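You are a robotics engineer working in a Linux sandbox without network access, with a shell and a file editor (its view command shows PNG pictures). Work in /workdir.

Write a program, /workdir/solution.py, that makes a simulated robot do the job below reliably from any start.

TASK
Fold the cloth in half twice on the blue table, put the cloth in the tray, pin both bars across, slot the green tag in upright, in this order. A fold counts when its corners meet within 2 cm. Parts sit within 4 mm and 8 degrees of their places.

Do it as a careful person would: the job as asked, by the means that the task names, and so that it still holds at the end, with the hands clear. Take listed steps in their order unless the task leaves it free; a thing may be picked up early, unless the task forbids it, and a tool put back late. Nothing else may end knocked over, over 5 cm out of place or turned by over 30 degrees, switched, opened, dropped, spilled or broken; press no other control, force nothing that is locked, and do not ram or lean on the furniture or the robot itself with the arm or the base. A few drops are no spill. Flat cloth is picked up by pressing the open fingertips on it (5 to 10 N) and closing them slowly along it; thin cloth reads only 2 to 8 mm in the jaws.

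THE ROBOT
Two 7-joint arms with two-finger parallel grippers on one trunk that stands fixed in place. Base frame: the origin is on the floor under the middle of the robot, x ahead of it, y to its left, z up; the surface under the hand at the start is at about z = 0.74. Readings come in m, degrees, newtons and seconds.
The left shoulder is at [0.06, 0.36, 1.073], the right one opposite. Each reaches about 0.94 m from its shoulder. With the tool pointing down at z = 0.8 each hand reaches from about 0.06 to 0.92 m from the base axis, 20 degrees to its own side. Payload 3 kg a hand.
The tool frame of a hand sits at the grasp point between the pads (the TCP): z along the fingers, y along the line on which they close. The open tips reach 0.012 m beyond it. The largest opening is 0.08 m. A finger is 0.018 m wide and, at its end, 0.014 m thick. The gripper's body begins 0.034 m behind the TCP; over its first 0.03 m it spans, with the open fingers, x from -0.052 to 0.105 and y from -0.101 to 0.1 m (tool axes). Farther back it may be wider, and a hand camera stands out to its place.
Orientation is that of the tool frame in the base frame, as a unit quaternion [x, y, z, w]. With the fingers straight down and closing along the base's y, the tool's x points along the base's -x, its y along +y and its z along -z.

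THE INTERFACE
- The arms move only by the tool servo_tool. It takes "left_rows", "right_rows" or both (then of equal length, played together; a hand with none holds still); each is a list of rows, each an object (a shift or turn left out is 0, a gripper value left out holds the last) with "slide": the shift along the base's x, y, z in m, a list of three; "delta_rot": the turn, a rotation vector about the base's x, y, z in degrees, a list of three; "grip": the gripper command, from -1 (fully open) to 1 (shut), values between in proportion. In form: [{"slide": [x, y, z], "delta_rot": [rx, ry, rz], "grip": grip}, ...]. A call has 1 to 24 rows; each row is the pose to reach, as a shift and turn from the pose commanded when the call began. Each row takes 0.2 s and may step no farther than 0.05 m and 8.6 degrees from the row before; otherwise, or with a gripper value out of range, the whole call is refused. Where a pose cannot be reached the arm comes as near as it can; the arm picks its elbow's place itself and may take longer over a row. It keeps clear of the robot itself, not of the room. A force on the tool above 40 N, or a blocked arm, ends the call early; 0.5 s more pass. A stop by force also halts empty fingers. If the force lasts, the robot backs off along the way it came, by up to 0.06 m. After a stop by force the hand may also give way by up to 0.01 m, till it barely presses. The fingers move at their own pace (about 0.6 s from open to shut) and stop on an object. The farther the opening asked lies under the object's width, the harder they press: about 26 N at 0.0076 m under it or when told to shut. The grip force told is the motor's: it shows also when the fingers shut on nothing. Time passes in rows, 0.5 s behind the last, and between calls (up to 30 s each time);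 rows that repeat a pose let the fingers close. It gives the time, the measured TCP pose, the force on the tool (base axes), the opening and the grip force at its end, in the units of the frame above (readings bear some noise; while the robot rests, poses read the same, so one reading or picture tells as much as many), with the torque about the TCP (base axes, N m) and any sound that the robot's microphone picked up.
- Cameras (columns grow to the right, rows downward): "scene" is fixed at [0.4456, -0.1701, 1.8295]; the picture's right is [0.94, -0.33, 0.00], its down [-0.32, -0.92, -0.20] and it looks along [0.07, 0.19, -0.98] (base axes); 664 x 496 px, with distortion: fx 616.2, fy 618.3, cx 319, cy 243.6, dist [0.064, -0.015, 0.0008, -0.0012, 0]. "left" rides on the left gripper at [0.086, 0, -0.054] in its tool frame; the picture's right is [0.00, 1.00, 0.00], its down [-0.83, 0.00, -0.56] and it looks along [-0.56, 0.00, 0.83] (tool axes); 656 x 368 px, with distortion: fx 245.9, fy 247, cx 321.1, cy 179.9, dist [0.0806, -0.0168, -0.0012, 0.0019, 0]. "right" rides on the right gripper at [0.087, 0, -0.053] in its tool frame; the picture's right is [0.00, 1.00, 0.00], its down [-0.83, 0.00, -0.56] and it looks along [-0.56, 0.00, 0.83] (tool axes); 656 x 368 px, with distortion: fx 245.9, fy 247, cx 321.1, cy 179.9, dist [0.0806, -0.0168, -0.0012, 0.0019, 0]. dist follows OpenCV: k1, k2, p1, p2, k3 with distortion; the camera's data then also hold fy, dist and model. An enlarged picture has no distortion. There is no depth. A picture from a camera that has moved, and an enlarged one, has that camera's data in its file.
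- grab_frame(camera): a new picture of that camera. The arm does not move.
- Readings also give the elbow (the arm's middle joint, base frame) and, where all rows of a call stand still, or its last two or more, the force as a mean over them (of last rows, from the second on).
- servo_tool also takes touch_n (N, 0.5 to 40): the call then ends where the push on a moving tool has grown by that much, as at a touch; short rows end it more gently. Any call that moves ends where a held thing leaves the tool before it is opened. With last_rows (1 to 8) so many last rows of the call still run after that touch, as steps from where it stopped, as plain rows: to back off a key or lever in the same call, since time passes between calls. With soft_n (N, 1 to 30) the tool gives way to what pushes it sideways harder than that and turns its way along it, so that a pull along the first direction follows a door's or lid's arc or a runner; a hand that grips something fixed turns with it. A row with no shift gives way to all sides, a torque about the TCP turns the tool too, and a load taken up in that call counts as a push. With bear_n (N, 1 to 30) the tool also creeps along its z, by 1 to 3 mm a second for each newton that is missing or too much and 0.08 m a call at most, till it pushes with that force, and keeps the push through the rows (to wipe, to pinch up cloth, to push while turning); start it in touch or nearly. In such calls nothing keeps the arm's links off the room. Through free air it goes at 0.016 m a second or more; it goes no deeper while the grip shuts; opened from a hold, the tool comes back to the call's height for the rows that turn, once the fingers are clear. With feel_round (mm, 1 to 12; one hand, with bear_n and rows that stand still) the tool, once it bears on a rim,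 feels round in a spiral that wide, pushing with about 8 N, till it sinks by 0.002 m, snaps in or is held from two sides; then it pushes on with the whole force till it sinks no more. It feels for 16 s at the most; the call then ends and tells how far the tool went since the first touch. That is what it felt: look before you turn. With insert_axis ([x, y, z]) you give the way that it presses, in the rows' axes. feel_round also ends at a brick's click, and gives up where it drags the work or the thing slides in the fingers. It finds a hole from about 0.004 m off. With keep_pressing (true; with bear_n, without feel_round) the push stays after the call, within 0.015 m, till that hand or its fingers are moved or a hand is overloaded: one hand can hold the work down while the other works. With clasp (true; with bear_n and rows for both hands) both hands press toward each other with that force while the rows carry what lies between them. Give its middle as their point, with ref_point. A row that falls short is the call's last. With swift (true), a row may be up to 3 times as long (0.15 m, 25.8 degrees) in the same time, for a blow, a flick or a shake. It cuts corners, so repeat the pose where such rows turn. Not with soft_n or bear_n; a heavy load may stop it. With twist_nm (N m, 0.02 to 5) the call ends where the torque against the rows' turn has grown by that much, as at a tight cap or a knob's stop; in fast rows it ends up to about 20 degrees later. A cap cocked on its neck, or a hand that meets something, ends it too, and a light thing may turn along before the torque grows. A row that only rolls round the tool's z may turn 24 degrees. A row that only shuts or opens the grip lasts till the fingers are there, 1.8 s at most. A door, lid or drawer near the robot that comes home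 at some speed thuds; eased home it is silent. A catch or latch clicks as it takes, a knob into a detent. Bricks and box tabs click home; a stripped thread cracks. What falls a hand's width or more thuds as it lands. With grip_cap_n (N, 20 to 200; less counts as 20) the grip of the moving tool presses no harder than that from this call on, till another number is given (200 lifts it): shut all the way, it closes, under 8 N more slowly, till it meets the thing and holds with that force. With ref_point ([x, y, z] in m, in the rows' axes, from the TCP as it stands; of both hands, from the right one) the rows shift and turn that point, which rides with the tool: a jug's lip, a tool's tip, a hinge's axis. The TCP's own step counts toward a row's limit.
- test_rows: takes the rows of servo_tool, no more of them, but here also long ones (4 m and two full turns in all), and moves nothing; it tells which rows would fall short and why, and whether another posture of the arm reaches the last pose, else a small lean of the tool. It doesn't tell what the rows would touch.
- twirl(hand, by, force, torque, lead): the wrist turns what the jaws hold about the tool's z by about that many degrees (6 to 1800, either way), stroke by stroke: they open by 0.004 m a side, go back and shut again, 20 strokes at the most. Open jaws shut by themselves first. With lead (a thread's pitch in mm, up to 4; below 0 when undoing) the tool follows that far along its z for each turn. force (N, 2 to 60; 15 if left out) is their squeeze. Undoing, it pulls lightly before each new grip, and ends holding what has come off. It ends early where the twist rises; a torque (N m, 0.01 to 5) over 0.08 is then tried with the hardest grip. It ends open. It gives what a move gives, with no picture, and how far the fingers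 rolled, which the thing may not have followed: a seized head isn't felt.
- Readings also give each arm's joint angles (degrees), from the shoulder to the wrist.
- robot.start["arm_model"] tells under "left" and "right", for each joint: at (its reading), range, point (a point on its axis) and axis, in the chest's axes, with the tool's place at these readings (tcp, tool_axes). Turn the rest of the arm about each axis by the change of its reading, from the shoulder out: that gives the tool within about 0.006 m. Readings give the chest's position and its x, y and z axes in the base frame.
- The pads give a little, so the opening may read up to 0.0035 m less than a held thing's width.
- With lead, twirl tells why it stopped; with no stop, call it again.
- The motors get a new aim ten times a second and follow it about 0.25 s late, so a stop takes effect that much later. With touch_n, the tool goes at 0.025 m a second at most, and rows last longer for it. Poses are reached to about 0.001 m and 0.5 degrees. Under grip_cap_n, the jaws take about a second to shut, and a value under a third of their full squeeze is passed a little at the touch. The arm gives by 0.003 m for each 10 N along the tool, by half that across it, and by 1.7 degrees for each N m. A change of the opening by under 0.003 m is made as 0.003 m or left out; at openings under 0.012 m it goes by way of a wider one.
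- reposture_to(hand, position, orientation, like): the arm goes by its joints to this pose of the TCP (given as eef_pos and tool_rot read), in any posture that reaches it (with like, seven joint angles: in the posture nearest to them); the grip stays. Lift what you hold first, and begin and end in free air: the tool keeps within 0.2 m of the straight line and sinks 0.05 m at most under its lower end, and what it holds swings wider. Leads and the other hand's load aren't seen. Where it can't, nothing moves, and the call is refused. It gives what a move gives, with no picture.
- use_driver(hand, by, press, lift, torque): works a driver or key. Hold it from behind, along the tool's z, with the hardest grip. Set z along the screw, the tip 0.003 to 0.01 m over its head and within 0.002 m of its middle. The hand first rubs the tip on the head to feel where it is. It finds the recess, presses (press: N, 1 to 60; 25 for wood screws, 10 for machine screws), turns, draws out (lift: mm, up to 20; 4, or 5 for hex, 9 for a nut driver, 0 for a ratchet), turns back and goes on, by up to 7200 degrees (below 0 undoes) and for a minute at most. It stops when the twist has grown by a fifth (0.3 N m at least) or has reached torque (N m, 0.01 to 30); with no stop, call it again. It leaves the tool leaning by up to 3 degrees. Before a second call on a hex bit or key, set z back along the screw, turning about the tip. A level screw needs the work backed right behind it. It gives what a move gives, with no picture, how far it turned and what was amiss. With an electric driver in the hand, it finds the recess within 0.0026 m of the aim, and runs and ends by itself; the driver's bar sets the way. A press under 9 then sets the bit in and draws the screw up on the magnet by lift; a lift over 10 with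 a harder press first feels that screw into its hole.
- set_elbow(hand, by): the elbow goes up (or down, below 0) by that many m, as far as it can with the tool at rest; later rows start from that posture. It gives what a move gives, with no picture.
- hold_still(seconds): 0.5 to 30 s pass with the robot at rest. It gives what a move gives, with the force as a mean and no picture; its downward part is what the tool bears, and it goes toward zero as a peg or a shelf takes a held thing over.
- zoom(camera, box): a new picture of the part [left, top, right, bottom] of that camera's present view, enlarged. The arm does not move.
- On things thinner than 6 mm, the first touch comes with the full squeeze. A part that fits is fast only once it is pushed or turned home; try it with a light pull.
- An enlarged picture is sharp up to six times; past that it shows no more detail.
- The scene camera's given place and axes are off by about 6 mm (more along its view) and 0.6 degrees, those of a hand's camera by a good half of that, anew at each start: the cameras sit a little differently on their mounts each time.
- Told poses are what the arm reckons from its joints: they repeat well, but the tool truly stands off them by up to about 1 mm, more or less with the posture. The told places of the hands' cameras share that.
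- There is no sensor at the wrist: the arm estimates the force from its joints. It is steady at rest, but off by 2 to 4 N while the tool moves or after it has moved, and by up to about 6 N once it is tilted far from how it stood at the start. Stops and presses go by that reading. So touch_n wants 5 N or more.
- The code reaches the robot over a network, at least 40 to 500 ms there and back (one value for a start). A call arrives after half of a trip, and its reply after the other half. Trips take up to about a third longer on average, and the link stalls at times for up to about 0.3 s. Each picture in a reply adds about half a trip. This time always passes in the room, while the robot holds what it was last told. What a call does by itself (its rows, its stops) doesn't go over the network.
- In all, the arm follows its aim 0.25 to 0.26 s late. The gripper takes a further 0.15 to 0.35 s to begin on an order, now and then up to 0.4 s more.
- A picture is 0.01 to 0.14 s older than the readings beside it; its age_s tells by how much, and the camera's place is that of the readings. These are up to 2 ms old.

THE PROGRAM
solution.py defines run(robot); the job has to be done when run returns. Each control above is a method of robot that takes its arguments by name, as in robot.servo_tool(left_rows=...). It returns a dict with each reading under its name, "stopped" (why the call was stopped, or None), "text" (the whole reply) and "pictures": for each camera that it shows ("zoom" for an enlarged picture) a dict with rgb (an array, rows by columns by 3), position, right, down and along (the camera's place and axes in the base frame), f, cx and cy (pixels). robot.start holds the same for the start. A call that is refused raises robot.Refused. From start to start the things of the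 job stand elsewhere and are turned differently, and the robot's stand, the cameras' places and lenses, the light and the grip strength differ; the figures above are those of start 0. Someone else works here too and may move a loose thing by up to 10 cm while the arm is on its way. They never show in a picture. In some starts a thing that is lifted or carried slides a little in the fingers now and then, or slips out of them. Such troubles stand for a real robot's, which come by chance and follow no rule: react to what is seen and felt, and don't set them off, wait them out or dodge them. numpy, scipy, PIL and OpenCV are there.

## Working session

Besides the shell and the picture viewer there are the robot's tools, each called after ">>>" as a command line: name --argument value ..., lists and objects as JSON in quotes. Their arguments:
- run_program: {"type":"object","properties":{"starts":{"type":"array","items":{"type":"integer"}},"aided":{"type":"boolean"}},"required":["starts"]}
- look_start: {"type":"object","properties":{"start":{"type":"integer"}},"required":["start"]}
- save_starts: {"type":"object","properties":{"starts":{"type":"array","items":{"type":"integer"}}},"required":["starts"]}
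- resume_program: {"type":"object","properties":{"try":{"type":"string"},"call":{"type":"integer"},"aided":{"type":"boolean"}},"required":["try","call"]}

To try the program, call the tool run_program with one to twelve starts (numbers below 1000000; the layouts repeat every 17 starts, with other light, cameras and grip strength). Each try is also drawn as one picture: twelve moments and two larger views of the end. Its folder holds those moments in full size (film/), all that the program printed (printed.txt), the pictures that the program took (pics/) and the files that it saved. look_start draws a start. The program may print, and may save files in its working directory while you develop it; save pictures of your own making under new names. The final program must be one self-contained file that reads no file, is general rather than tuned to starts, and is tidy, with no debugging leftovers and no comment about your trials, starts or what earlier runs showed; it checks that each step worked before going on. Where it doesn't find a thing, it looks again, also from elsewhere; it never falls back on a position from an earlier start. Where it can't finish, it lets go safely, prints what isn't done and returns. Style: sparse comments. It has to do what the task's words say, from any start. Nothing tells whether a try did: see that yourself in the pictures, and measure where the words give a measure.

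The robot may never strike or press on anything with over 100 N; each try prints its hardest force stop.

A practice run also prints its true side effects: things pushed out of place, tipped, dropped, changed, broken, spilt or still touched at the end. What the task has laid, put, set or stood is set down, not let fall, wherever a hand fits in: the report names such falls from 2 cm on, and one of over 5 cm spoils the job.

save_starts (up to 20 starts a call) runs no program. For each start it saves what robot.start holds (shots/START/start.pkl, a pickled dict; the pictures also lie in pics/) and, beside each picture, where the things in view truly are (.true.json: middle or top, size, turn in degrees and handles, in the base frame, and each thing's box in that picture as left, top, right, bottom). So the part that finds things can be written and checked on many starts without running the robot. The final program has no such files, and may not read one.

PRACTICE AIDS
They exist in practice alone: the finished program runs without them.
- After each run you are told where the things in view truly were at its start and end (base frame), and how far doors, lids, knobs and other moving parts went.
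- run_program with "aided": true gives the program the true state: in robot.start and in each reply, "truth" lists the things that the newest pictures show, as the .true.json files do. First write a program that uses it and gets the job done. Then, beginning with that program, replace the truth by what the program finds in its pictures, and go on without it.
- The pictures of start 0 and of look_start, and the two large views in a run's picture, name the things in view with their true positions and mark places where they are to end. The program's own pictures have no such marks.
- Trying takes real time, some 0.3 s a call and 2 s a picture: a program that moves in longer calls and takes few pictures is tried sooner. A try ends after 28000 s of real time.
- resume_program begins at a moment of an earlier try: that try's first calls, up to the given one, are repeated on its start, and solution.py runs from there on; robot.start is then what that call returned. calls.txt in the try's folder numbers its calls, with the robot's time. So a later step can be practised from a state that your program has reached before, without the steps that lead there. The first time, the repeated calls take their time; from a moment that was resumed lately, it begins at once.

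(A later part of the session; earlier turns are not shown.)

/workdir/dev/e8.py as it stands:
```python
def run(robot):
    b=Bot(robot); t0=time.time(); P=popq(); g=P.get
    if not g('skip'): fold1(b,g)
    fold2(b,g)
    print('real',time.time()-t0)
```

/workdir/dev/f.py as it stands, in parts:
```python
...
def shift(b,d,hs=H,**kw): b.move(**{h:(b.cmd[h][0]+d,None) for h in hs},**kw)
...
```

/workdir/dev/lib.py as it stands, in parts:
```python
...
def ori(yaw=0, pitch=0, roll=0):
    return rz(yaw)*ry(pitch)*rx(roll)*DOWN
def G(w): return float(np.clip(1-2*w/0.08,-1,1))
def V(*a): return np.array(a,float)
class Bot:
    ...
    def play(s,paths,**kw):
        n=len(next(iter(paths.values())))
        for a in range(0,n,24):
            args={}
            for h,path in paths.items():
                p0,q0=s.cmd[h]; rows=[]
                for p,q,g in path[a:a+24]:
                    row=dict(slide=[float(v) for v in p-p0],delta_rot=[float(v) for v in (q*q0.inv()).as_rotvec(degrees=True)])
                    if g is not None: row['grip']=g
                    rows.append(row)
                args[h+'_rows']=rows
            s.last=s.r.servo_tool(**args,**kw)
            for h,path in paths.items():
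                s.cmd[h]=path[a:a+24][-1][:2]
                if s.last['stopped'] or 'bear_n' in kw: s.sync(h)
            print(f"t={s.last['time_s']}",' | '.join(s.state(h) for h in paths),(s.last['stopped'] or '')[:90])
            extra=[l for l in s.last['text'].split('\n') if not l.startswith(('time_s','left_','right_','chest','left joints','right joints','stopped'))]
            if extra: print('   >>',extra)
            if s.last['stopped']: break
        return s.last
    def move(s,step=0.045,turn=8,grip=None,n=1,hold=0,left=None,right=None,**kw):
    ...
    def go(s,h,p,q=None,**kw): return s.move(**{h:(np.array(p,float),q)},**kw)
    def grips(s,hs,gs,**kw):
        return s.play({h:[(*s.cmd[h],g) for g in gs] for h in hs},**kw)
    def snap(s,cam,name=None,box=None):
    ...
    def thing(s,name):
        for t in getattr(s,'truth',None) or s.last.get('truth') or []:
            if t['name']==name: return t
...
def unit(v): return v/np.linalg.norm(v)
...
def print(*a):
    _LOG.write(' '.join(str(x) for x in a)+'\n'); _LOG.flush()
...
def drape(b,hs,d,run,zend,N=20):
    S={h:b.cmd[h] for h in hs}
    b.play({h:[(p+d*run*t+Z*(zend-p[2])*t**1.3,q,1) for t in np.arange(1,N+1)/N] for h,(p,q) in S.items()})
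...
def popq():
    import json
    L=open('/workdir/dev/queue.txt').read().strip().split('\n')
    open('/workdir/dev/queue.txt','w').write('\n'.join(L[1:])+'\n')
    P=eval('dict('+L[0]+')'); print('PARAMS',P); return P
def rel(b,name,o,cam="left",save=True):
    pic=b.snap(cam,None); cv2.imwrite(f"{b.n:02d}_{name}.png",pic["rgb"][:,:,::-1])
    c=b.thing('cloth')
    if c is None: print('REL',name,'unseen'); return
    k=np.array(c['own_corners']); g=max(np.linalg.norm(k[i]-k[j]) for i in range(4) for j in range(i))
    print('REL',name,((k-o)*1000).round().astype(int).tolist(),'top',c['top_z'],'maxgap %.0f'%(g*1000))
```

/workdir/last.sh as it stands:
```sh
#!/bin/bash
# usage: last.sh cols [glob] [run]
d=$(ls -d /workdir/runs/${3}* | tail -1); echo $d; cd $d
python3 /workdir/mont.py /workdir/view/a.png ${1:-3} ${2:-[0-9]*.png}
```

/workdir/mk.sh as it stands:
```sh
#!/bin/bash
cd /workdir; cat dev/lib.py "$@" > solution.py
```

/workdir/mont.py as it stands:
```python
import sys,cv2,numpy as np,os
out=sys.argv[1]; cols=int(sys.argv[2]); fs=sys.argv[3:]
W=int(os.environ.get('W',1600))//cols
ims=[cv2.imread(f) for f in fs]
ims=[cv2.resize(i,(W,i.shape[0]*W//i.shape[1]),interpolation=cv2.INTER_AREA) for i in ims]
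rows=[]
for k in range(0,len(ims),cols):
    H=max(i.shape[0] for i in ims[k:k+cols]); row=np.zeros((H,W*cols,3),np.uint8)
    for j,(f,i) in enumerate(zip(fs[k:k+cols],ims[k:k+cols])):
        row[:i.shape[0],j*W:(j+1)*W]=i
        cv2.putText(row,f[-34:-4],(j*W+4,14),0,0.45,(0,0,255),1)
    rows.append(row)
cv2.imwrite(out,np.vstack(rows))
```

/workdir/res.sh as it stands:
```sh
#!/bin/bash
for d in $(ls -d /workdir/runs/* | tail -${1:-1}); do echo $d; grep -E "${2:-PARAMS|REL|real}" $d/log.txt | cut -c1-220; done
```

View /workdir/view/a.png

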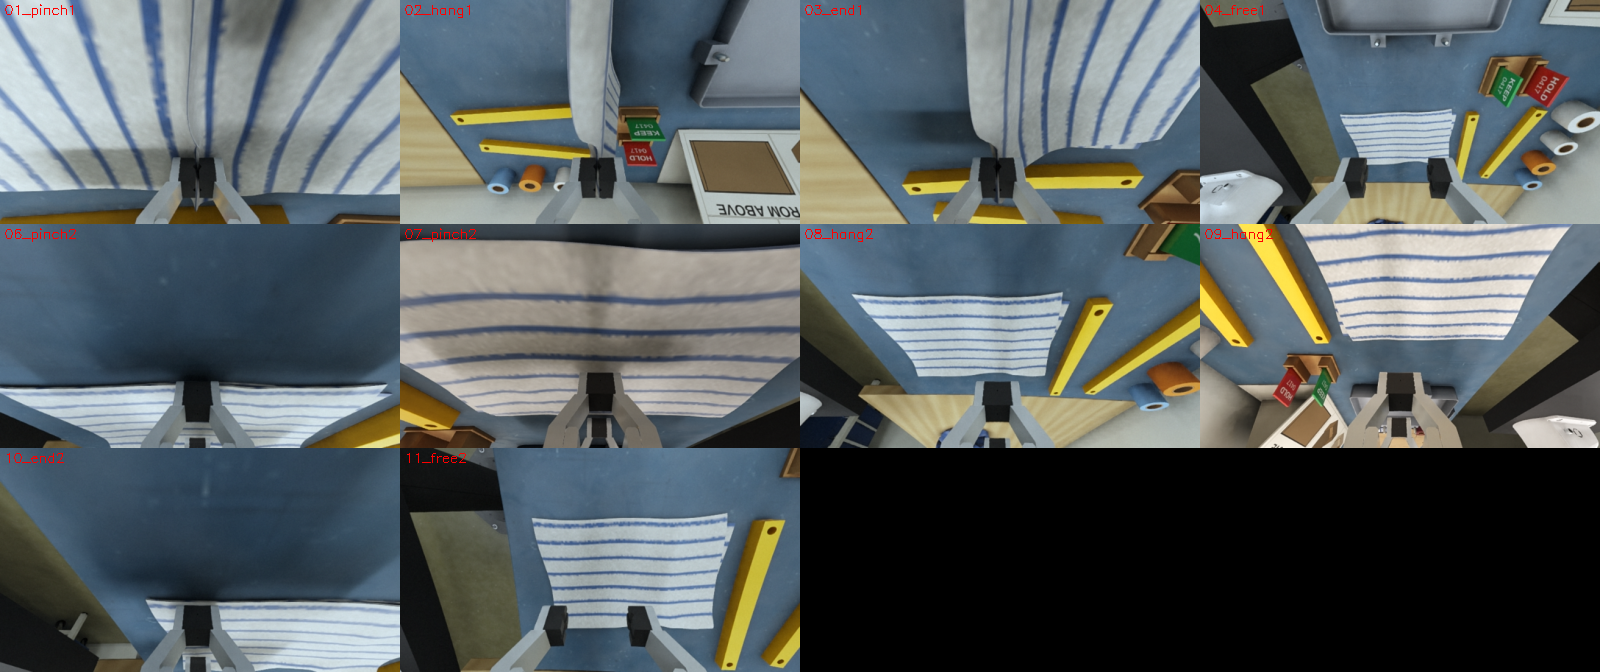

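```bash
cd /workdir && sed -i "s/if s.last\['stopped'\] or 'bear_n' in kw: s.sync(h)/if s.last['stopped'] or 'bear_n' in kw or 'out of reach' in s.last['text']: s.sync(h)/" dev/lib.py && ./mk.sh dev/e6.py; cat > dev/queue.txt <<'EOF'
cap=40,inset=0.072,lift=0.19,run=0.20,w0=0.07,dy=0.002
cap=40,inset=0.085,lift=0.19,run=0.20,w0=0.07,dy=0.002
cap=40,inset=0.06,lift=0.19,run=0.20,w0=0.07,dy=0.005,tilt=-20
EOF
```

```text
(no output)
```

>>> resume_program --try "008_start0" --call 17 --aided true

```text
start 0: the program ran to its end; ended at 82 s after 15 calls; force stops 0; side effects: none; picture: runs/018_start0/film.png
truly, at the start (base frame, m): cloth middle [0.53, -0.129, 0.741], its own corners [[0.395, 0.058, 0.741], [0.396, -0.302, 0.742], [0.656, -0.311, 0.741], [0.655, 0.049, 0.741]], 100% lying open; blue table top [0.649, 0.315, 0.74], turned -90.0 degrees; tray top [0.545, 0.215, 0.744], turned -90.0 degrees; keeper bar middle [0.703, -0.179, 0.748], turned -86.0 degrees; keeper bar middle [0.805, -0.166, 0.748], turned -99.0 degrees; green tag middle [0.705, 0.03, 0.78], turned -90.0 degrees; tray middle [0.539, 0.215, 0.767], turned -90.0 degrees; leaflet middle [0.843, 0.325, 0.873], turned -90.0 degrees; swatch pad middle [0.6, 0.415, 0.752], turned -180.0 degrees; binding roll middle [0.46, 0.415, 0.756], turned 90.0 degrees; red tag middle [0.765, 0.03, 0.78], turned -90.0 degrees; brown mailer right inner wall middle [0.52, 0.514, 0.741], turned to 0.0 degrees (shut 90.0, open 0.0); brown mailer right wall top middle [0.52, 0.545, 0.741], turned to 0.0 degrees (shut 90.0, open 0.0); brown mailer right back ear middle [0.612, 0.582, 0.741], turned to 0.0 degrees (shut 90.0, open 0.0); brown mailer right outer wall middle [0.52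, 0.578, 0.741], turned to 0.0 degrees (shut 90.0, open 0.0)
truly, at the end (base frame, m): cloth middle [0.448, -0.161, 0.748], its own corners [[0.481, -0.051, 0.741], [0.483, -0.065, 0.741], [0.515, -0.08, 0.741], [0.476, -0.069, 0.745]], 28% lying open; blue table top [0.649, 0.315, 0.74], turned -90.0 degrees; tray top [0.545, 0.215, 0.744], turned -90.0 degrees; keeper bar middle [0.703, -0.179, 0.748], turned -86.0 degrees; keeper bar middle [0.805, -0.166, 0.748], turned -99.0 degrees; green tag middle [0.705, 0.03, 0.78], turned -90.0 degrees; blue t-shirt middle [0.464, -0.744, 0.786], its own corners (two of the hem, then the upper outer ends) [[0.562, -0.786, 0.742], [0.53, -0.768, 0.741], [0.561, -0.704, 0.77], [0.56, -0.718, 0.744]], the middle of its top edge [0.405, -0.723, 0.819], 13% lying open; tray middle [0.539, 0.215, 0.767], turned -90.0 degrees; red tag middle [0.765, 0.03, 0.78], turned -90.0 degrees
truly, parts that move: brown mailer right inner wall turns from 90 (shut) to 0 (open) degrees: 0 at the start, 0 to 0 on the way, 0 at the end; brown mailer right wall top turns from 90 (shut) to 0 (open) degrees: 0 at the start, 0 to 0 on the way, 0 at the end; brown mailer right back ear turns from 90 (shut) to 0 (open) degrees: 0 at the start, 0 to 0 on the way, 0 at the end; brown mailer right outer wall turns from 90 (shut) to 0 (open) degrees: 0 at the start, 0 to 0 on the way, 0 at the end; brown mailer right front ear turns from 90 (shut) to 0 (open) degrees: -0 at the start, -0 to -0 on the way, -0 at the end; brown mailer front wall turns from 90 (shut) to 0 (open) degrees: 0 at the start, 0 to 0 on the way, 0 at the end
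```

>>> resume_program --try "008_start0" --call 17 --aided true

```text
start 0: the program ran to its end; ended at 74 s after 15 calls; force stops 0; side effects: none; picture: runs/019_start0/film.png
truly, at the start (base frame, m): cloth middle [0.53, -0.129, 0.741], its own corners [[0.395, 0.058, 0.741], [0.396, -0.302, 0.742], [0.656, -0.311, 0.741], [0.655, 0.049, 0.741]], 100% lying open; blue table top [0.649, 0.315, 0.74], turned -90.0 degrees; tray top [0.545, 0.215, 0.744], turned -90.0 degrees; keeper bar middle [0.703, -0.179, 0.748], turned -86.0 degrees; keeper bar middle [0.805, -0.166, 0.748], turned -99.0 degrees; green tag middle [0.705, 0.03, 0.78], turned -90.0 degrees; tray middle [0.539, 0.215, 0.767], turned -90.0 degrees; leaflet middle [0.843, 0.325, 0.873], turned -90.0 degrees; swatch pad middle [0.6, 0.415, 0.752], turned -180.0 degrees; binding roll middle [0.46, 0.415, 0.756], turned 90.0 degrees; red tag middle [0.765, 0.03, 0.78], turned -90.0 degrees; brown mailer right inner wall middle [0.52, 0.514, 0.741], turned to 0.0 degrees (shut 90.0, open 0.0); brown mailer right wall top middle [0.52, 0.545, 0.741], turned to 0.0 degrees (shut 90.0, open 0.0); brown mailer right back ear middle [0.612, 0.582, 0.741], turned to 0.0 degrees (shut 90.0, open 0.0); brown mailer right outer wall middle [0.52, 0.578, 0.741], turned to 0.0 degrees (shut 90.0, open 0.0)
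truly, at the end (base frame, m): cloth middle [0.442, -0.147, 0.75], its own corners [[0.456, -0.032, 0.741], [0.468, -0.048, 0.742], [0.498, -0.067, 0.741], [0.463, -0.048, 0.743]], 28% lying open; blue table top [0.649, 0.315, 0.74], turned -90.0 degrees; tray top [0.545, 0.215, 0.744], turned -90.0 degrees; keeper bar middle [0.703, -0.179, 0.748], turned -86.0 degrees; keeper bar middle [0.805, -0.166, 0.748], turned -99.0 degrees; green tag middle [0.705, 0.03, 0.78], turned -90.0 degrees; blue t-shirt middle [0.464, -0.744, 0.786], its own corners (two of the hem, then the upper outer ends) [[0.562, -0.786, 0.742], [0.53, -0.768, 0.741], [0.561, -0.704, 0.77], [0.56, -0.718, 0.744]], the middle of its top edge [0.405, -0.723, 0.819], 13% lying open; tray middle [0.539, 0.215, 0.767], turned -90.0 degrees; red tag middle [0.765, 0.03, 0.78], turned -90.0 degrees
truly, parts that move: brown mailer right inner wall turns from 90 (shut) to 0 (open) degrees: 0 at the start, 0 to 0 on the way, 0 at the end; brown mailer right wall top turns from 90 (shut) to 0 (open) degrees: 0 at the start, 0 to 0 on the way, 0 at the end; brown mailer right back ear turns from 90 (shut) to 0 (open) degrees: 0 at the start, 0 to 0 on the way, 0 at the end; brown mailer right outer wall turns from 90 (shut) to 0 (open) degrees: 0 at the start, 0 to 0 on the way, 0 at the end; brown mailer right front ear turns from 90 (shut) to 0 (open) degrees: -0 at the start, -0 to -0 on the way, -0 at the end; brown mailer front wall turns from 90 (shut) to 0 (open) degrees: 0 at the start, 0 to 0 on the way, 0 at the end
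```

>>> resume_program --try "008_start0" --call 17 --aided true

```text
start 0: the program ran to its end; ended at 78 s after 15 calls; force stops 0; side effects: none; picture: runs/020_start0/film.png
truly, at the start (base frame, m): cloth middle [0.53, -0.129, 0.741], its own corners [[0.395, 0.058, 0.741], [0.396, -0.302, 0.742], [0.656, -0.311, 0.741], [0.655, 0.049, 0.741]], 100% lying open; blue table top [0.649, 0.315, 0.74], turned -90.0 degrees; tray top [0.545, 0.215, 0.744], turned -90.0 degrees; keeper bar middle [0.703, -0.179, 0.748], turned -86.0 degrees; keeper bar middle [0.805, -0.166, 0.748], turned -99.0 degrees; green tag middle [0.705, 0.03, 0.78], turned -90.0 degrees; tray middle [0.539, 0.215, 0.767], turned -90.0 degrees; leaflet middle [0.843, 0.325, 0.873], turned -90.0 degrees; swatch pad middle [0.6, 0.415, 0.752], turned -180.0 degrees; binding roll middle [0.46, 0.415, 0.756], turned 90.0 degrees; red tag middle [0.765, 0.03, 0.78], turned -90.0 degrees; brown mailer right inner wall middle [0.52, 0.514, 0.741], turned to 0.0 degrees (shut 90.0, open 0.0); brown mailer right wall top middle [0.52, 0.545, 0.741], turned to 0.0 degrees (shut 90.0, open 0.0); brown mailer right back ear middle [0.612, 0.582, 0.741], turned to 0.0 degrees (shut 90.0, open 0.0); brown mailer right outer wall middle [0.52, 0.578, 0.741], turned to 0.0 degrees (shut 90.0, open 0.0)
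truly, at the end (base frame, m): cloth middle [0.455, -0.155, 0.748], its own corners [[0.513, -0.063, 0.741], [0.483, -0.051, 0.742], [0.519, -0.079, 0.741], [0.519, -0.077, 0.743]], 27% lying open; blue table top [0.649, 0.315, 0.74], turned -90.0 degrees; tray top [0.545, 0.215, 0.744], turned -90.0 degrees; keeper bar middle [0.703, -0.179, 0.748], turned -86.0 degrees; keeper bar middle [0.805, -0.166, 0.748], turned -99.0 degrees; green tag middle [0.705, 0.03, 0.78], turned -90.0 degrees; blue t-shirt middle [0.464, -0.744, 0.786], its own corners (two of the hem, then the upper outer ends) [[0.562, -0.786, 0.742], [0.53, -0.768, 0.741], [0.561, -0.704, 0.77], [0.56, -0.718, 0.744]], the middle of its top edge [0.405, -0.723, 0.819], 13% lying open; red tag middle [0.765, 0.03, 0.78], turned -90.0 degrees; tray middle [0.539, 0.215, 0.767], turned -90.0 degrees; label roll middle [0.89, -0.055, 0.76], turned 90.0 degrees
truly, parts that move: brown mailer right inner wall turns from 90 (shut) to 0 (open) degrees: 0 at the start, 0 to 0 on the way, 0 at the end; brown mailer right wall top turns from 90 (shut) to 0 (open) degrees: 0 at the start, 0 to 0 on the way, 0 at the end; brown mailer right back ear turns from 90 (shut) to 0 (open) degrees: 0 at the start, 0 to 0 on the way, 0 at the end; brown mailer right outer wall turns from 90 (shut) to 0 (open) degrees: 0 at the start, 0 to 0 on the way, 0 at the end; brown mailer right front ear turns from 90 (shut) to 0 (open) degrees: -0 at the start, -0 to -0 on the way, -0 at the end; brown mailer front wall turns from 90 (shut) to 0 (open) degrees: 0 at the start, 0 to 0 on the way, 0 at the end
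```

```bash
cd /workdir && ./res.sh 3 'PARAMS|REL|>>'; python3 mont.py view/a.png 4 runs/01[89]*/[0-9]*.png runs/020*/[0-9]*.png
```

```text
/workdir/runs/018_start0
PARAMS {'cap': 40, 'inset': 0.072, 'lift': 0.19, 'run': 0.2, 'w0': 0.07, 'dy': 0.002}
REL pinch [[52, 166, 1], [68, -159, 1], [74, -163, 3], [51, 148, 3]] top 0.783 maxgap 330
REL hang [[39, 18, 13], [51, -5, 20], [69, 4, 31], [34, 15, 37]] top 0.952 maxgap 38
REL end [[37, -26, 1], [39, -39, 1], [71, -55, 1], [32, -45, 5]] top 0.784 maxgap 45
REL free [[37, -25, 1], [39, -39, 1], [71, -54, 1], [32, -43, 5]] top 0.77 maxgap 45
/workdir/runs/019_start0
PARAMS {'cap': 40, 'inset': 0.085, 'lift': 0.19, 'run': 0.2, 'w0': 0.07, 'dy': 0.002}
REL pinch [[59, 169, 1], [78, -158, 1], [85, -162, 2], [61, 153, 3]] top 0.776 maxgap 332
REL hang [[15, 11, 8], [47, 0, 13], [55, 2, 21], [22, 10, 28]] top 0.951 maxgap 43
REL end [[19, -23, 1], [31, -38, 2], [62, -56, 1], [27, -38, 4]] top 0.774 maxgap 54
REL free [[25, -6, 1], [37, -22, 2], [67, -41, 1], [32, -22, 3]] top 0.774 maxgap 55
/workdir/runs/020_start0
PARAMS {'cap': 40, 'inset': 0.06, 'lift': 0.19, 'run': 0.2, 'w0': 0.07, 'dy': 0.005, 'tilt': -20}
REL pinch [[62, 148, 1], [58, -157, 1], [67, -157, 2], [62, 138, 3]] top 0.773 maxgap 305
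REL hang [[54, -4, 31], [35, -8, 6], [59, -31, 27], [58, 8, 49]] top 0.955 maxgap 51
REL end [[59, -57, 1], [30, -43, 2], [65, -72, 1], [65, -71, 3]] top 0.779 maxgap 45
REL free [[58, -40, 1], [28, -28, 2], [64, -56, 1], [64, -54, 3]] top 0.78 maxgap 46
```

View /workdir/view/a.png

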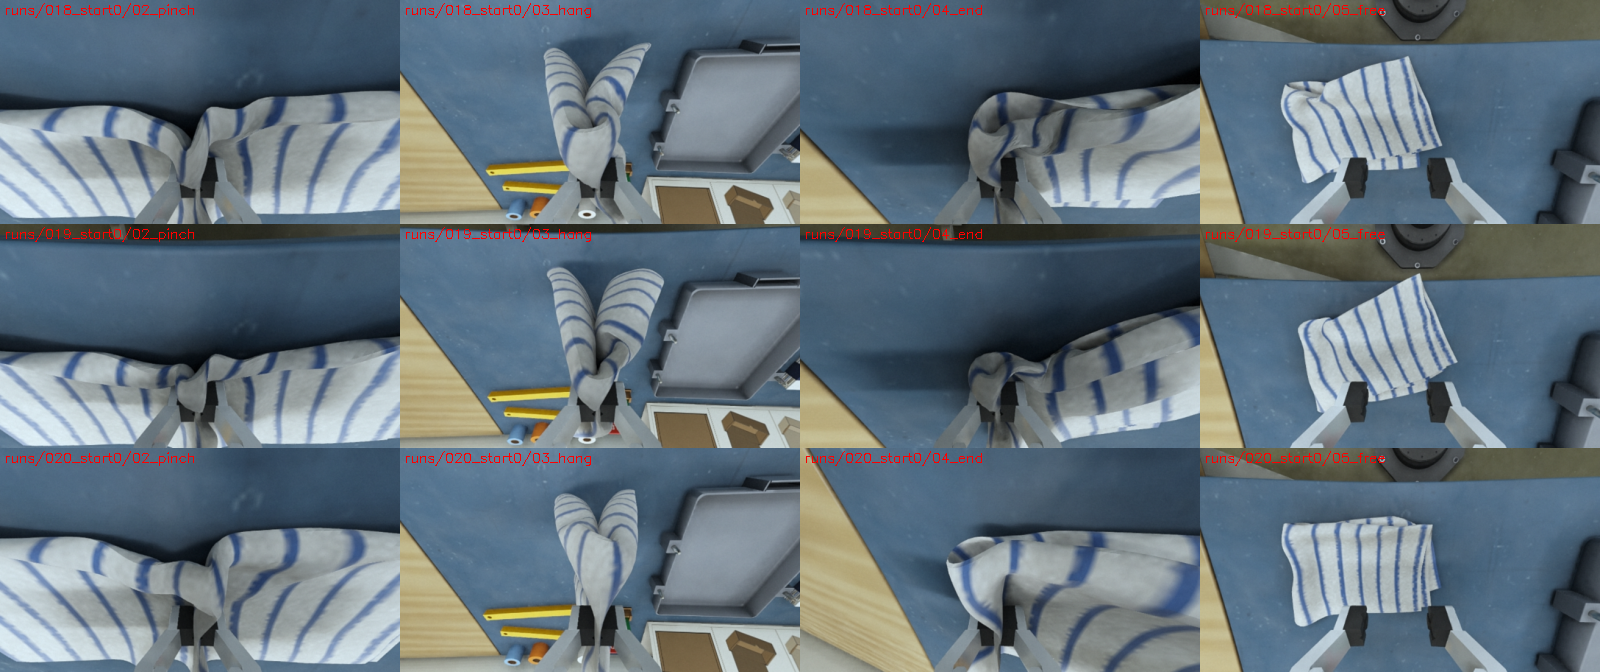

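```bash
cd /workdir && sed -n 1,24p runs/017_start0/calls.txt | cut -c1-120; ./mk.sh dev/f.py dev/e8.py; cat > dev/queue.txt <<'EOF'
tilt=-10,skip=1,e=0.125,a=0.025,lift=0.135,run=0.15
EOF
```

```text
1 1.7 s servo_tool
2 3.4 s servo_tool
3 6.0 s servo_tool
4 7.3 s servo_tool
5 10.1 s servo_tool
6 12.6 s servo_tool
7 16.4 s servo_tool
8 16.6 s grab_frame
9 21.5 s servo_tool
10 23.9 s servo_tool
11 24.1 s grab_frame
12 30.7 s servo_tool
13 30.9 s grab_frame
14 33.0 s servo_tool
15 34.5 s servo_tool
16 36.3 s servo_tool
17 39.6 s servo_tool
18 39.8 s grab_frame
19 40.4 s grab_frame
20 42.0 s servo_tool
21 43.4 s servo_tool
22 46.1 s servo_tool
23 48.9 s servo_tool
24 53.0 s servo_tool
```

>>> resume_program --try "017_start0" --call 18 --aided true

```text
start 0: the program ran to its end; ended at 71 s after 18 calls; force stops 0; side effects: none; picture: runs/021_start0/film.png
truly, at the start (base frame, m): cloth middle [0.53, -0.129, 0.741], its own corners [[0.395, 0.058, 0.741], [0.396, -0.302, 0.742], [0.656, -0.311, 0.741], [0.655, 0.049, 0.741]], 100% lying open; blue table top [0.649, 0.315, 0.74], turned -90.0 degrees; tray top [0.545, 0.215, 0.744], turned -90.0 degrees; keeper bar middle [0.703, -0.179, 0.748], turned -86.0 degrees; keeper bar middle [0.805, -0.166, 0.748], turned -99.0 degrees; green tag middle [0.705, 0.03, 0.78], turned -90.0 degrees; tray middle [0.539, 0.215, 0.767], turned -90.0 degrees; leaflet middle [0.843, 0.325, 0.873], turned -90.0 degrees; swatch pad middle [0.6, 0.415, 0.752], turned -180.0 degrees; binding roll middle [0.46, 0.415, 0.756], turned 90.0 degrees; red tag middle [0.765, 0.03, 0.78], turned -90.0 degrees; brown mailer right inner wall middle [0.52, 0.514, 0.741], turned to 0.0 degrees (shut 90.0, open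 0.0); brown mailer right wall top middle [0.52, 0.545, 0.741], turned to 0.0 degrees (shut 90.0, open 0.0); brown mailer right back ear middle [0.612, 0.582, 0.741], turned to 0.0 degrees (shut 90.0, open 0.0); brown mailer right outer wall middle [0.52, 0.578, 0.741], turned to 0.0 degrees (shut 90.0, open 0.0)
truly, at the end (base frame, m): cloth middle [0.462, -0.148, 0.747], its own corners [[0.474, -0.048, 0.741], [0.5, -0.088, 0.741], [0.536, -0.068, 0.741], [0.522, -0.063, 0.741]], 27% lying open; blue table top [0.649, 0.315, 0.74], turned -90.0 degrees; tray top [0.545, 0.215, 0.744], turned -90.0 degrees; keeper bar middle [0.703, -0.179, 0.748], turned -86.0 degrees; keeper bar middle [0.805, -0.166, 0.748], turned -99.0 degrees; green tag middle [0.705, 0.03, 0.78], turned -90.0 degrees; red tag middle [0.765, 0.03, 0.78], turned -90.0 degrees; tray middle [0.539, 0.215, 0.767], turned -90.0 degrees; label roll middle [0.898, -0.28, 0.76], turned 90.0 degrees; label roll middle [0.89, -0.205, 0.76], turned 90.0 degrees; label roll middle [0.89, -0.055, 0.76], turned 90.0 degrees; label roll middle [0.898, -0.13, 0.76], turned 90.0 degrees
truly, parts that move: brown mailer right inner wall turns from 90 (shut) to 0 (open) degrees: 0 at the start, 0 to 0 on the way, 0 at the end; brown mailer right wall top turns from 90 (shut) to 0 (open) degrees: 0 at the start, 0 to 0 on the way, 0 at the end; brown mailer right back ear turns from 90 (shut) to 0 (open) degrees: 0 at the start, 0 to 0 on the way, 0 at the end; brown mailer right outer wall turns from 90 (shut) to 0 (open) degrees: 0 at the start, 0 to 0 on the way, 0 at the end
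```

```bash
cd /workdir && ./res.sh 1 'PARAMS|REL|real|stopped|>>|gf=[1-9].*gf=[1-9]'; ./last.sh 4
```

```text
/workdir/runs/021_start0
PARAMS {'tilt': -10, 'skip': 1, 'e': 0.125, 'a': 0.025, 'lift': 0.135, 'run': 0.15}
t=45.7 l p=[ 0.5259 -0.0844  0.7571] c=[ 0.5259 -0.0844  0.7571] F=[ 0.2  0.2 -0.6] w=0.0701 gf=0.1 stopped in row 7 (left hand): the force on the tool changed by as much as was asked; the c
t=48.3 r p=[ 0.5317 -0.1839  0.7549] c=[ 0.5317 -0.1839  0.7549] F=[-1.2 -0.7  0.2] w=0.0602 gf=0.5 stopped in row 9 (right hand): the force on the tool changed by as much as was asked; the 
t=54.1 l p=[ 0.5268 -0.0857  0.7567] c=[ 0.5268 -0.0857  0.7567] F=[2.  0.6 8.3] w=0.0036 gf=26.0 | r p=[ 0.5315 -0.1829  0.7547] c=[ 0.5315 -0.1829  0.7547] F=[-2.5 -0.5  8.8] w=0.0076 gf=23.6 
REL pinch2 [[-109, -1, 3], [-102, -12, 1], [110, 5, 1], [89, 12, 1]] top 0.766 maxgap 219
REL pinch2 [[-109, -1, 3], [-102, -12, 1], [110, 5, 1], [89, 12, 1]] top 0.766 maxgap 219
t=57.9 l p=[ 0.5258 -0.0858  0.8873] c=[ 0.5268 -0.0857  0.8917] F=[ 1.1 -0.8 -0.2] w=0.0036 gf=26.5 | r p=[ 0.531  -0.1831  0.8852] c=[ 0.5315 -0.1829  0.8897] F=[-1.7  2.9 -0.5] w=0.0068 gf=21.5 
t=59.6 l p=[ 0.5663 -0.0835  0.887 ] c=[ 0.5668 -0.0839  0.8917] F=[ 0.6 -0.5  0.8] w=0.0036 gf=26.0 | r p=[ 0.5714 -0.1816  0.8856] c=[ 0.5715 -0.1811  0.8897] F=[-2.7 -0.4 -0.9] w=0.0068 gf=21.6 
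REL hang2 [[21, 16, 38], [31, -16, 18], [54, 2, 20], [56, 7, 43]] top 0.894 maxgap 42
REL hang2 [[26, 16, 37], [37, -15, 17], [62, 2, 21], [60, 8, 44]] top 0.894 maxgap 42
t=65.0 l p=[ 0.4157 -0.0907  0.7608] c=[ 0.4169 -0.0908  0.765 ] F=[ 0.8 -0.9  1.1] w=0.0036 gf=26.0 | r p=[ 0.4219 -0.1885  0.7631] c=[ 0.4216 -0.188   0.765 ] F=[-0.6 -0.1  4.2] w=0.0074 gf=23.2 
REL end2 [[-57, 14, 1], [-31, -26, 1], [2, -2, 1], [-20, 4, 5]] top 0.773 maxgap 61
   >> ['left hand out of reach, approached as far as the arm can: row 5 (row 5: the arm would meet the other arm; short by 0.008 m and 3.0 degrees)']
REL free2 [[-51, 11, 1], [-25, -29, 1], [11, -9, 1], [-3, -4, 1]] top 0.771 maxgap 65
real 63.56940698623657
/workdir/runs/021_start0
```

View /workdir/view/a.png

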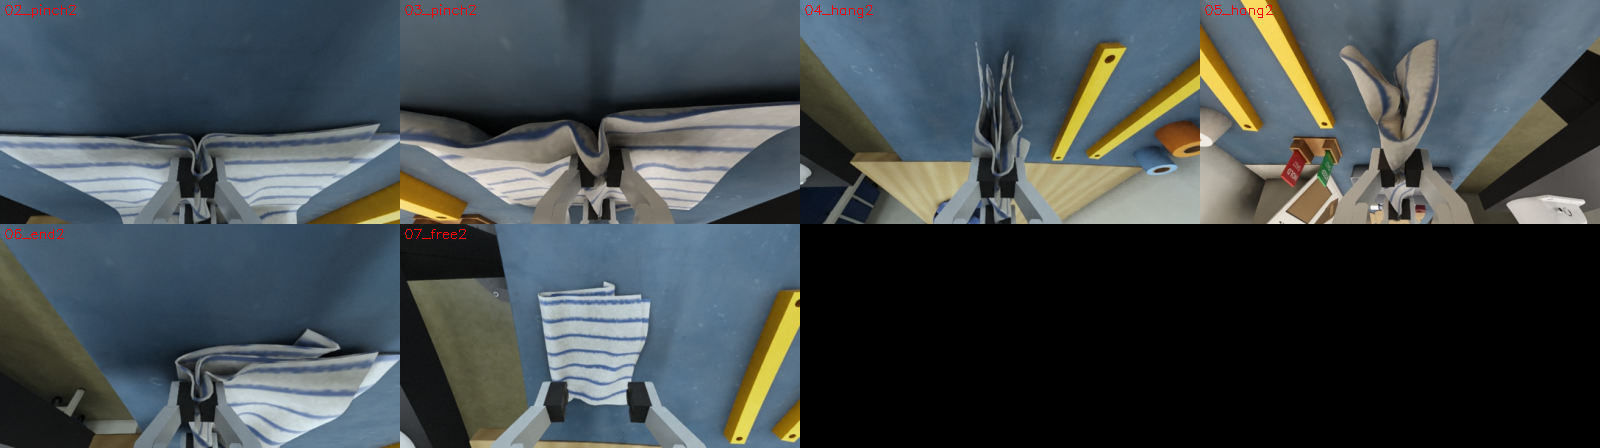

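```bash
cd /workdir && cat > dev/e9.py <<'EOF'
def run(robot):
    b=Bot(robot); t0=time.time(); P=popq(); g=P.get
    b.snap('scene')
    c=np.array(b.thing('cloth')['own_corners']); c[:,2]=0.74
    l=c[[0,3]].mean(0); r=c[[1,2]].mean(0)
    ey=unit(l-r); ex=V(ey[1],-ey[0],0); yaw=np.degrees(np.arctan2(ex[1],ex[0]))
    h='right'; w0=g('w0',0.06); n=10; T0,T1=g('T0',-25),g('T1',55)
    p=r-ex*g('inset',0.05)+ey*g('e',0.014); q=ori(yaw+90,T0)
    b.move(right=(p+Z*0.08,q),left=(V(0.72,0.05,0.95),ori(-135,0)),grip=G(w0)); b.go(h,p+Z*0.028,step=0.02)
    b.go(h,b.cmd[h][0]-V(0,0,0.018),step=0.002,touch_n=5)
    b.grips([h],[G(w0)]*3+[G(w0*max(0,1-(i+1)/n)) for i in range(n+2)],bear_n=g('F',8),grip_cap_n=40)
    rel(b,'pinch',p,h)
    b.go(h,b.cmd[h][0]+Z*0.01); b.go(h,b.cmd[h][0]-ey*0.1,step=0.02)
    b.snap(h); k=np.array(b.thing('cloth')['own_corners']); l=k[[0,3]].mean(0); l[2]=0.74
    p0=b.cmd[h][0]; p1=l-ex*g('xe',0.035)-ey*g('short',0.025)+Z*g('zend',0.035); N=24
    path=[(p0+(p1-p0)*(1-np.cos(np.pi*t))/2+Z*0.115*np.sin(np.pi*t),ori(yaw+90,T0+(T1-T0)*min(1,t*1.3)),1) for t in np.arange(1,N+1)/N]
    b.play({h:path[:12]}); rel(b,'mid',l,h); rel(b,'mid',l)
    b.play({h:path[12:]}); rel(b,'end',l,h); rel(b,'end',l)
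    p0,q=b.cmd[h]
    b.play({h:[(p0+ey*0.004*i,q,G(w0*(i+1)/6)) for i in range(6)]})
    rel(b,'open',l)
    b.go(h,b.cmd[h][0]+Z*0.06+ey*0.04,step=0.02)
    b.go(h,l-ey*0.08+V(-0.03,0,0.14),ori(yaw+90,20))
    rel(b,'free',l,h)
    print('real',time.time()-t0)
EOF
./mk.sh dev/e9.py; cat > dev/queue.txt <<'EOF'
w0=0.06
EOF
```

```text
(no output)
```

>>> resume_program --try "008_start0" --call 17 --aided true

```text
start 0: the program ran to its end; ended at 73 s after 20 calls; force stops 0; side effects: none; picture: runs/022_start0/film.png
truly, at the start (base frame, m): cloth middle [0.53, -0.129, 0.741], its own corners [[0.395, 0.058, 0.741], [0.396, -0.302, 0.742], [0.656, -0.311, 0.741], [0.655, 0.049, 0.741]], 100% lying open; blue table top [0.649, 0.315, 0.74], turned -90.0 degrees; tray top [0.545, 0.215, 0.744], turned -90.0 degrees; keeper bar middle [0.703, -0.179, 0.748], turned -86.0 degrees; keeper bar middle [0.805, -0.166, 0.748], turned -99.0 degrees; green tag middle [0.705, 0.03, 0.78], turned -90.0 degrees; tray middle [0.539, 0.215, 0.767], turned -90.0 degrees; leaflet middle [0.843, 0.325, 0.873], turned -90.0 degrees; swatch pad middle [0.6, 0.415, 0.752], turned -180.0 degrees; binding roll middle [0.46, 0.415, 0.756], turned 90.0 degrees; red tag middle [0.765, 0.03, 0.78], turned -90.0 degrees; brown mailer right inner wall middle [0.52, 0.514, 0.741], turned to 0.0 degrees (shut 90.0, open 0.0); brown mailer right wall top middle [0.52, 0.545, 0.741], turned to 0.0 degrees (shut 90.0, open 0.0); brown mailer right back ear middle [0.612, 0.582, 0.741], turned to 0.0 degrees (shut 90.0, open 0.0); brown mailer right outer wall middle [0.52, 0.578, 0.741], turned to 0.0 degrees (shut 90.0, open 0.0)
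truly, at the end (base frame, m): cloth middle [0.464, -0.154, 0.749], its own corners [[0.505, -0.047, 0.741], [0.579, -0.2, 0.741], [0.516, -0.045, 0.753], [0.508, -0.059, 0.742]], 35% lying open; tray top [0.545, 0.215, 0.744], turned -90.0 degrees; keeper bar middle [0.703, -0.179, 0.748], turned -86.0 degrees; keeper bar middle [0.805, -0.166, 0.748], turned -99.0 degrees; green tag middle [0.705, 0.03, 0.78], turned -90.0 degrees; red tag middle [0.765, 0.03, 0.78], turned -90.0 degrees; label roll middle [0.89, -0.055, 0.76], turned 90.0 degrees; tray middle [0.539, 0.215, 0.767], turned -90.0 degrees; label roll middle [0.898, -0.13, 0.76], turned 90.0 degrees; leaflet middle [0.843, 0.325, 0.873], turned -90.0 degrees; label roll middle [0.89, -0.205, 0.76], turned 90.0 degrees; label roll middle [0.898, -0.28, 0.76], turned 90.0 degrees; swatch pad middle [0.6, 0.415, 0.752], turned -180.0 degrees
truly, parts that move: brown mailer right inner wall turns from 90 (shut) to 0 (open) degrees: 0 at the start, 0 to 0 on the way, 0 at the end; brown mailer right wall top turns from 90 (shut) to 0 (open) degrees: 0 at the start, 0 to 0 on the way, 0 at the end; brown mailer right back ear turns from 90 (shut) to 0 (open) degrees: 0 at the start, 0 to 0 on the way, 0 at the end; brown mailer right outer wall turns from 90 (shut) to 0 (open) degrees: 0 at the start, 0 to 0 on the way, 0 at the end; brown mailer right front ear turns from 90 (shut) to 0 (open) degrees: -0 at the start, -0 to -0 on the way, -0 at the end; brown mailer front wall turns from 90 (shut) to 0 (open) degrees: 0 at the start, 0 to 0 on the way, 0 at the end
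```

```bash
cd /workdir && ./res.sh 1 'PARAMS|REL|real|stopped|>>'; ./last.sh 4
```

```text
/workdir/runs/022_start0
PARAMS {'w0': 0.06}
t=52.0 r p=[ 0.4669 -0.2921  0.7577] c=[ 0.4669 -0.2921  0.7577] F=[-1.5  0.8  3.1] w=0.0602 gf=0.0 stopped in row 8 (right hand): the force on the tool changed by as much as was asked; the 
REL pinch [[48, 346, 1], [25, -8, 1], [28, -17, 1], [50, 334, 2]] top 0.761 maxgap 364
REL mid [[-1, 5, 1], [48, -280, 14], [-16, -226, 129], [2, -7, 2]] top 0.896 maxgap 289
REL mid [[-1, 5, 1], [47, -278, 12], [-16, -226, 129], [2, -7, 2]] top 0.896 maxgap 287
REL end [[-1, 5, 1], [73, -148, 1], [-10, -60, 49], [2, -7, 2]] top 0.789 maxgap 169
REL end [[-1, 5, 1], [73, -148, 1], [-10, -60, 49], [2, -7, 2]] top 0.789 maxgap 169
REL open [[-1, 5, 1], [73, -149, 1], [4, -14, 49], [2, -7, 2]] top 0.789 maxgap 170
REL free [[-1, 5, 1], [73, -149, 1], [10, 7, 13], [2, -7, 2]] top 0.781 maxgap 170
real 64.40905213356018
/workdir/runs/022_start0
```

View /workdir/view/a.png

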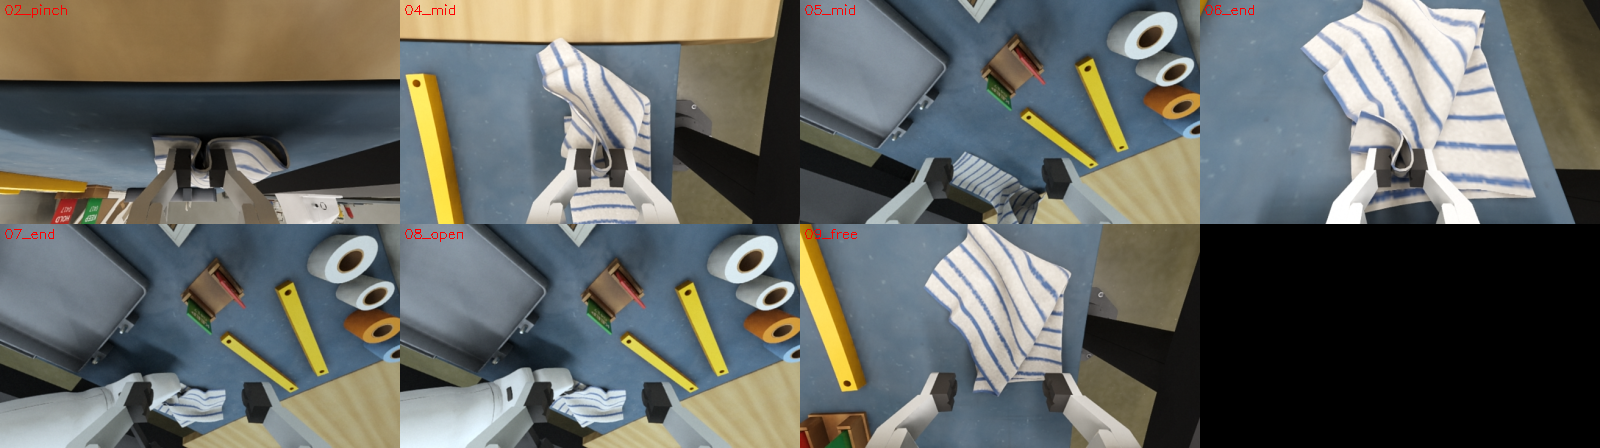

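```bash
cd /workdir && cat > dev/e10.py <<'EOF'
def bars(b):
    return sorted([t for t in b.truth if t['name']=='keeper bar'],key=lambda t:t['centre'][0])
def lay(b,g):
    b.snap('scene'); h='right'
    t=bars(b)[0]; u=V(np.cos(np.radians(t['yaw'])),np.sin(np.radians(t['yaw'])),0); u*=np.sign(u[1])
    c=np.array(b.thing('cloth')['own_corners']); c[:,2]=0.74
    l=c[[0,3]].mean(0); r=c[[1,2]].mean(0); m=(l+r)/2
    ey=unit(l-r); ex=V(ey[1],-ey[0],0); yaw=np.degrees(np.arctan2(ex[1],ex[0]))
    p=V(*t['centre'][:2],0.7545)-u*0.06; q=ori(np.degrees(np.arctan2(-u[1],-u[0])))
    b.go(h,p+Z*0.08,q,grip=G(0.05)); b.go(h,p,step=0.02); b.grips([h],[1],grip_cap_n=60)
    b.go(h,p+Z*0.04,step=0.02); e=m+ex*(0.012+0.185)+Z*0.0145
    b.go(h,e+Z*0.04,ori(yaw)); b.go(h,e+Z*0.0005,step=0.01); b.grips([h],[G(0.05)]); b.go(h,e+Z*0.1)
    T={'left':(l-ey*0.03-ex*0.105+Z*0.0135,ori(yaw+90)),'right':(r+ey*0.03-ex*0.105+Z*0.0135,ori(yaw-90))}
    b.move(**{h:(p+Z*0.08,q) for h,(p,q) in T.items()},grip=G(0.05))
    b.move(**{h:(p+Z*0.001,q) for h,(p,q) in T.items()},step=0.015)
    b.grips(H,[G(0.05*(1-i/6)) for i in range(7)],grip_cap_n=40)
    rel(b,'tube',m)
    b.move(**{h:(b.cmd[h][0]+Z*0.16+ex*0.1,None) for h in H},step=0.012)
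    shift(b,ex*0.19,step=0.02,hold=2)
    rel(b,'hang1',m)
    drape(b,H,-ex,0.15,0.762)
    rel(b,'end1',m)
    b.grips(H,[G(0.04)]*2); shift(b,Z*0.08,step=0.025)
    b.move(left=(V(0.45,0.2,0.95),ori(-90,0)),right=(e+Z*0.1,ori(yaw)))
    rel(b,'over',m,'right')
def rod(b,g):
    h='right'; b.snap(h)
    t=bars(b)[0]; print(t); u=V(np.cos(np.radians(t['yaw'])),np.sin(np.radians(t['yaw'])),0); u*=np.sign(u[0]); ey=V(-u[1],u[0],0)
    p=V(*t['centre'][:2],0.7545)+u*0.075; q=ori(np.degrees(np.arctan2(u[1],u[0])))
    b.go(h,p+Z*0.08,q,grip=G(0.05)); b.go(h,p,step=0.02); b.grips([h],[1],grip_cap_n=60)
    b.go(h,p+Z*g('lift',0.19),step=0.012); d=ey*g('d2',-1)
    b.go(h,b.cmd[h][0]-u*0.12-d*0.09,step=0.015,hold=3); o=b.cmd[h][0]*V(1,1,0)+Z*0.74-u*0.1
    rel(b,'hang2',o,h); rel(b,'hang2',o)
    drape(b,[h],d,g('run',0.175),0.759,24)
    rel(b,'end2',o,h)
    b.go(h,b.cmd[h][0]+Z*0.016,step=0.01) if g('raise_') else None
    p=b.cmd[h][0]
    b.go(h,p+u*0.04,step=0.01)
    b.go(h,p+u*0.16+Z*0.03,step=0.01)
    rel(b,'out',o,h)
def run(robot):
    b=Bot(robot); t0=time.time(); P=popq(); g=P.get
    if not g('skip'): lay(b,g)
    rod(b,g)
    print('real',time.time()-t0)
EOF
./mk.sh dev/f.py dev/e10.py; cat > dev/queue.txt <<'EOF'
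d2=-1
EOF
```

```text
(no output)
```

>>> resume_program --try "008_start0" --call 17 --aided true

```text
start 0: the program ran to its end; ended at 114 s after 35 calls; force stops 0; side effects: ks bar is still touched; picture: runs/023_start0/film.png
truly, at the start (base frame, m): cloth middle [0.53, -0.129, 0.741], its own corners [[0.395, 0.058, 0.741], [0.396, -0.302, 0.742], [0.656, -0.311, 0.741], [0.655, 0.049, 0.741]], 100% lying open; blue table top [0.649, 0.315, 0.74], turned -90.0 degrees; tray top [0.545, 0.215, 0.744], turned -90.0 degrees; keeper bar middle [0.703, -0.179, 0.748], turned -86.0 degrees; keeper bar middle [0.805, -0.166, 0.748], turned -99.0 degrees; green tag middle [0.705, 0.03, 0.78], turned -90.0 degrees; tray middle [0.539, 0.215, 0.767], turned -90.0 degrees; leaflet middle [0.843, 0.325, 0.873], turned -90.0 degrees; swatch pad middle [0.6, 0.415, 0.752], turned -180.0 degrees; binding roll middle [0.46, 0.415, 0.756], turned 90.0 degrees; red tag middle [0.765, 0.03, 0.78], turned -90.0 degrees; brown mailer right inner wall middle [0.52, 0.514, 0.741], turned to 0.0 degrees (shut 90.0, open 0.0); brown mailer right wall top middle [0.52, 0.545, 0.741], turned to 0.0 degrees (shut 90.0, open 0.0); brown mailer right back ear middle [0.612, 0.582, 0.741], turned to 0.0 degrees (shut 90.0, open 0.0); brown mailer right outer wall middle [0.52, 0.578, 0.741], turned to 0.0 degrees (shut 90.0, open 0.0)
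truly, at the end (base frame, m): cloth middle [0.485, -0.169, 0.747], its own corners [[0.546, -0.064, 0.741], [0.525, -0.098, 0.742], [0.538, -0.1, 0.741], [0.549, -0.074, 0.742]], 29% lying open; blue table top [0.649, 0.315, 0.74], turned -90.0 degrees; tray top [0.545, 0.215, 0.744], turned -90.0 degrees; keeper bar middle [0.698, -0.215, 0.783], turned 0.0 degrees; keeper bar middle [0.805, -0.166, 0.748], turned -99.0 degrees; green tag middle [0.705, 0.03, 0.78], turned -90.0 degrees; label roll middle [0.89, -0.205, 0.76], turned 90.0 degrees; label roll middle [0.898, -0.28, 0.76], turned 90.0 degrees; label roll middle [0.898, -0.13, 0.76], turned 90.0 degrees; tray middle [0.539, 0.215, 0.767], turned -90.0 degrees; label roll middle [0.89, -0.055, 0.76], turned 90.0 degrees; red tag middle [0.765, 0.03, 0.78], turned -90.0 degrees; binding roll middle [0.46, 0.415, 0.756], turned 90.0 degrees; swatch pad middle [0.6, 0.415, 0.752], turned -180.0 degrees; leaflet middle [0.843, 0.325, 0.873], turned -90.0 degrees
truly, parts that move: brown mailer right inner wall turns from 90 (shut) to 0 (open) degrees: 0 at the start, 0 to 0 on the way, 0 at the end; brown mailer right wall top turns from 90 (shut) to 0 (open) degrees: 0 at the start, 0 to 0 on the way, 0 at the end; brown mailer right back ear turns from 90 (shut) to 0 (open) degrees: 0 at the start, 0 to 0 on the way, 0 at the end; brown mailer right outer wall turns from 90 (shut) to 0 (open) degrees: 0 at the start, 0 to 0 on the way, 0 at the end; brown mailer right front ear turns from 90 (shut) to 0 (open) degrees: -0 at the start, -0 to -0 on the way, -0 at the end; brown mailer front wall turns from 90 (shut) to 0 (open) degrees: 0 at the start, 0 to 0 on the way, 0 at the end
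```

```bash
cd /workdir && ./res.sh 1 'PARAMS|REL|real|stopped|>>|keeper'; ./last.sh 4
```

```text
/workdir/runs/023_start0
PARAMS {'d2': -1}
REL tube [[3, 181, 1], [3, -172, 1], [9, -181, 2], [3, 171, 2]] top 0.757 maxgap 362
REL hang1 [[176, 186, 48], [184, -172, 47], [190, -184, 50], [184, 174, 53]] top 0.916 maxgap 370
REL end1 [[144, 182, 1], [145, -171, 1], [149, -182, 2], [144, 171, 3]] top 0.769 maxgap 364
   >> ['left hand out of reach, approached as far as the arm can: row 6 (row 6: joint 7 at its end (1 is at the shoulder); short by 0.007 m and 5.0 degrees)']
REL over [[144, 182, 1], [145, -171, 1], [149, -181, 2], [145, 170, 3]] top 0.769 maxgap 363
{'name': 'keeper bar', 'centre': [0.652, -0.125, 0.748], 'size': [0.25, 0.022, 0.016], 'yaw': 0.0, 'tilt': 0, 'foot_top_z': [0.74, 0.756]}
   >> ['right hand out of reach, approached as far as the arm can: row 10 (row 10: the arm would meet the other arm; short by 0.008 m and 0.0 degrees)']
REL hang2 [[31, 20, 37], [21, -16, 44], [31, -16, 39], [36, 27, 53]] top 0.954 maxgap 46
REL hang2 [[32, 24, 37], [22, -11, 44], [31, -11, 39], [36, 28, 53]] top 0.954 maxgap 43
REL end2 [[33, -24, 1], [12, -58, 2], [25, -61, 1], [36, -36, 2]] top 0.773 maxgap 40
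REL out [[33, -24, 1], [12, -58, 2], [25, -61, 1], [36, -34, 2]] top 0.769 maxgap 40
real 133.3835427761078
/workdir/runs/023_start0
```

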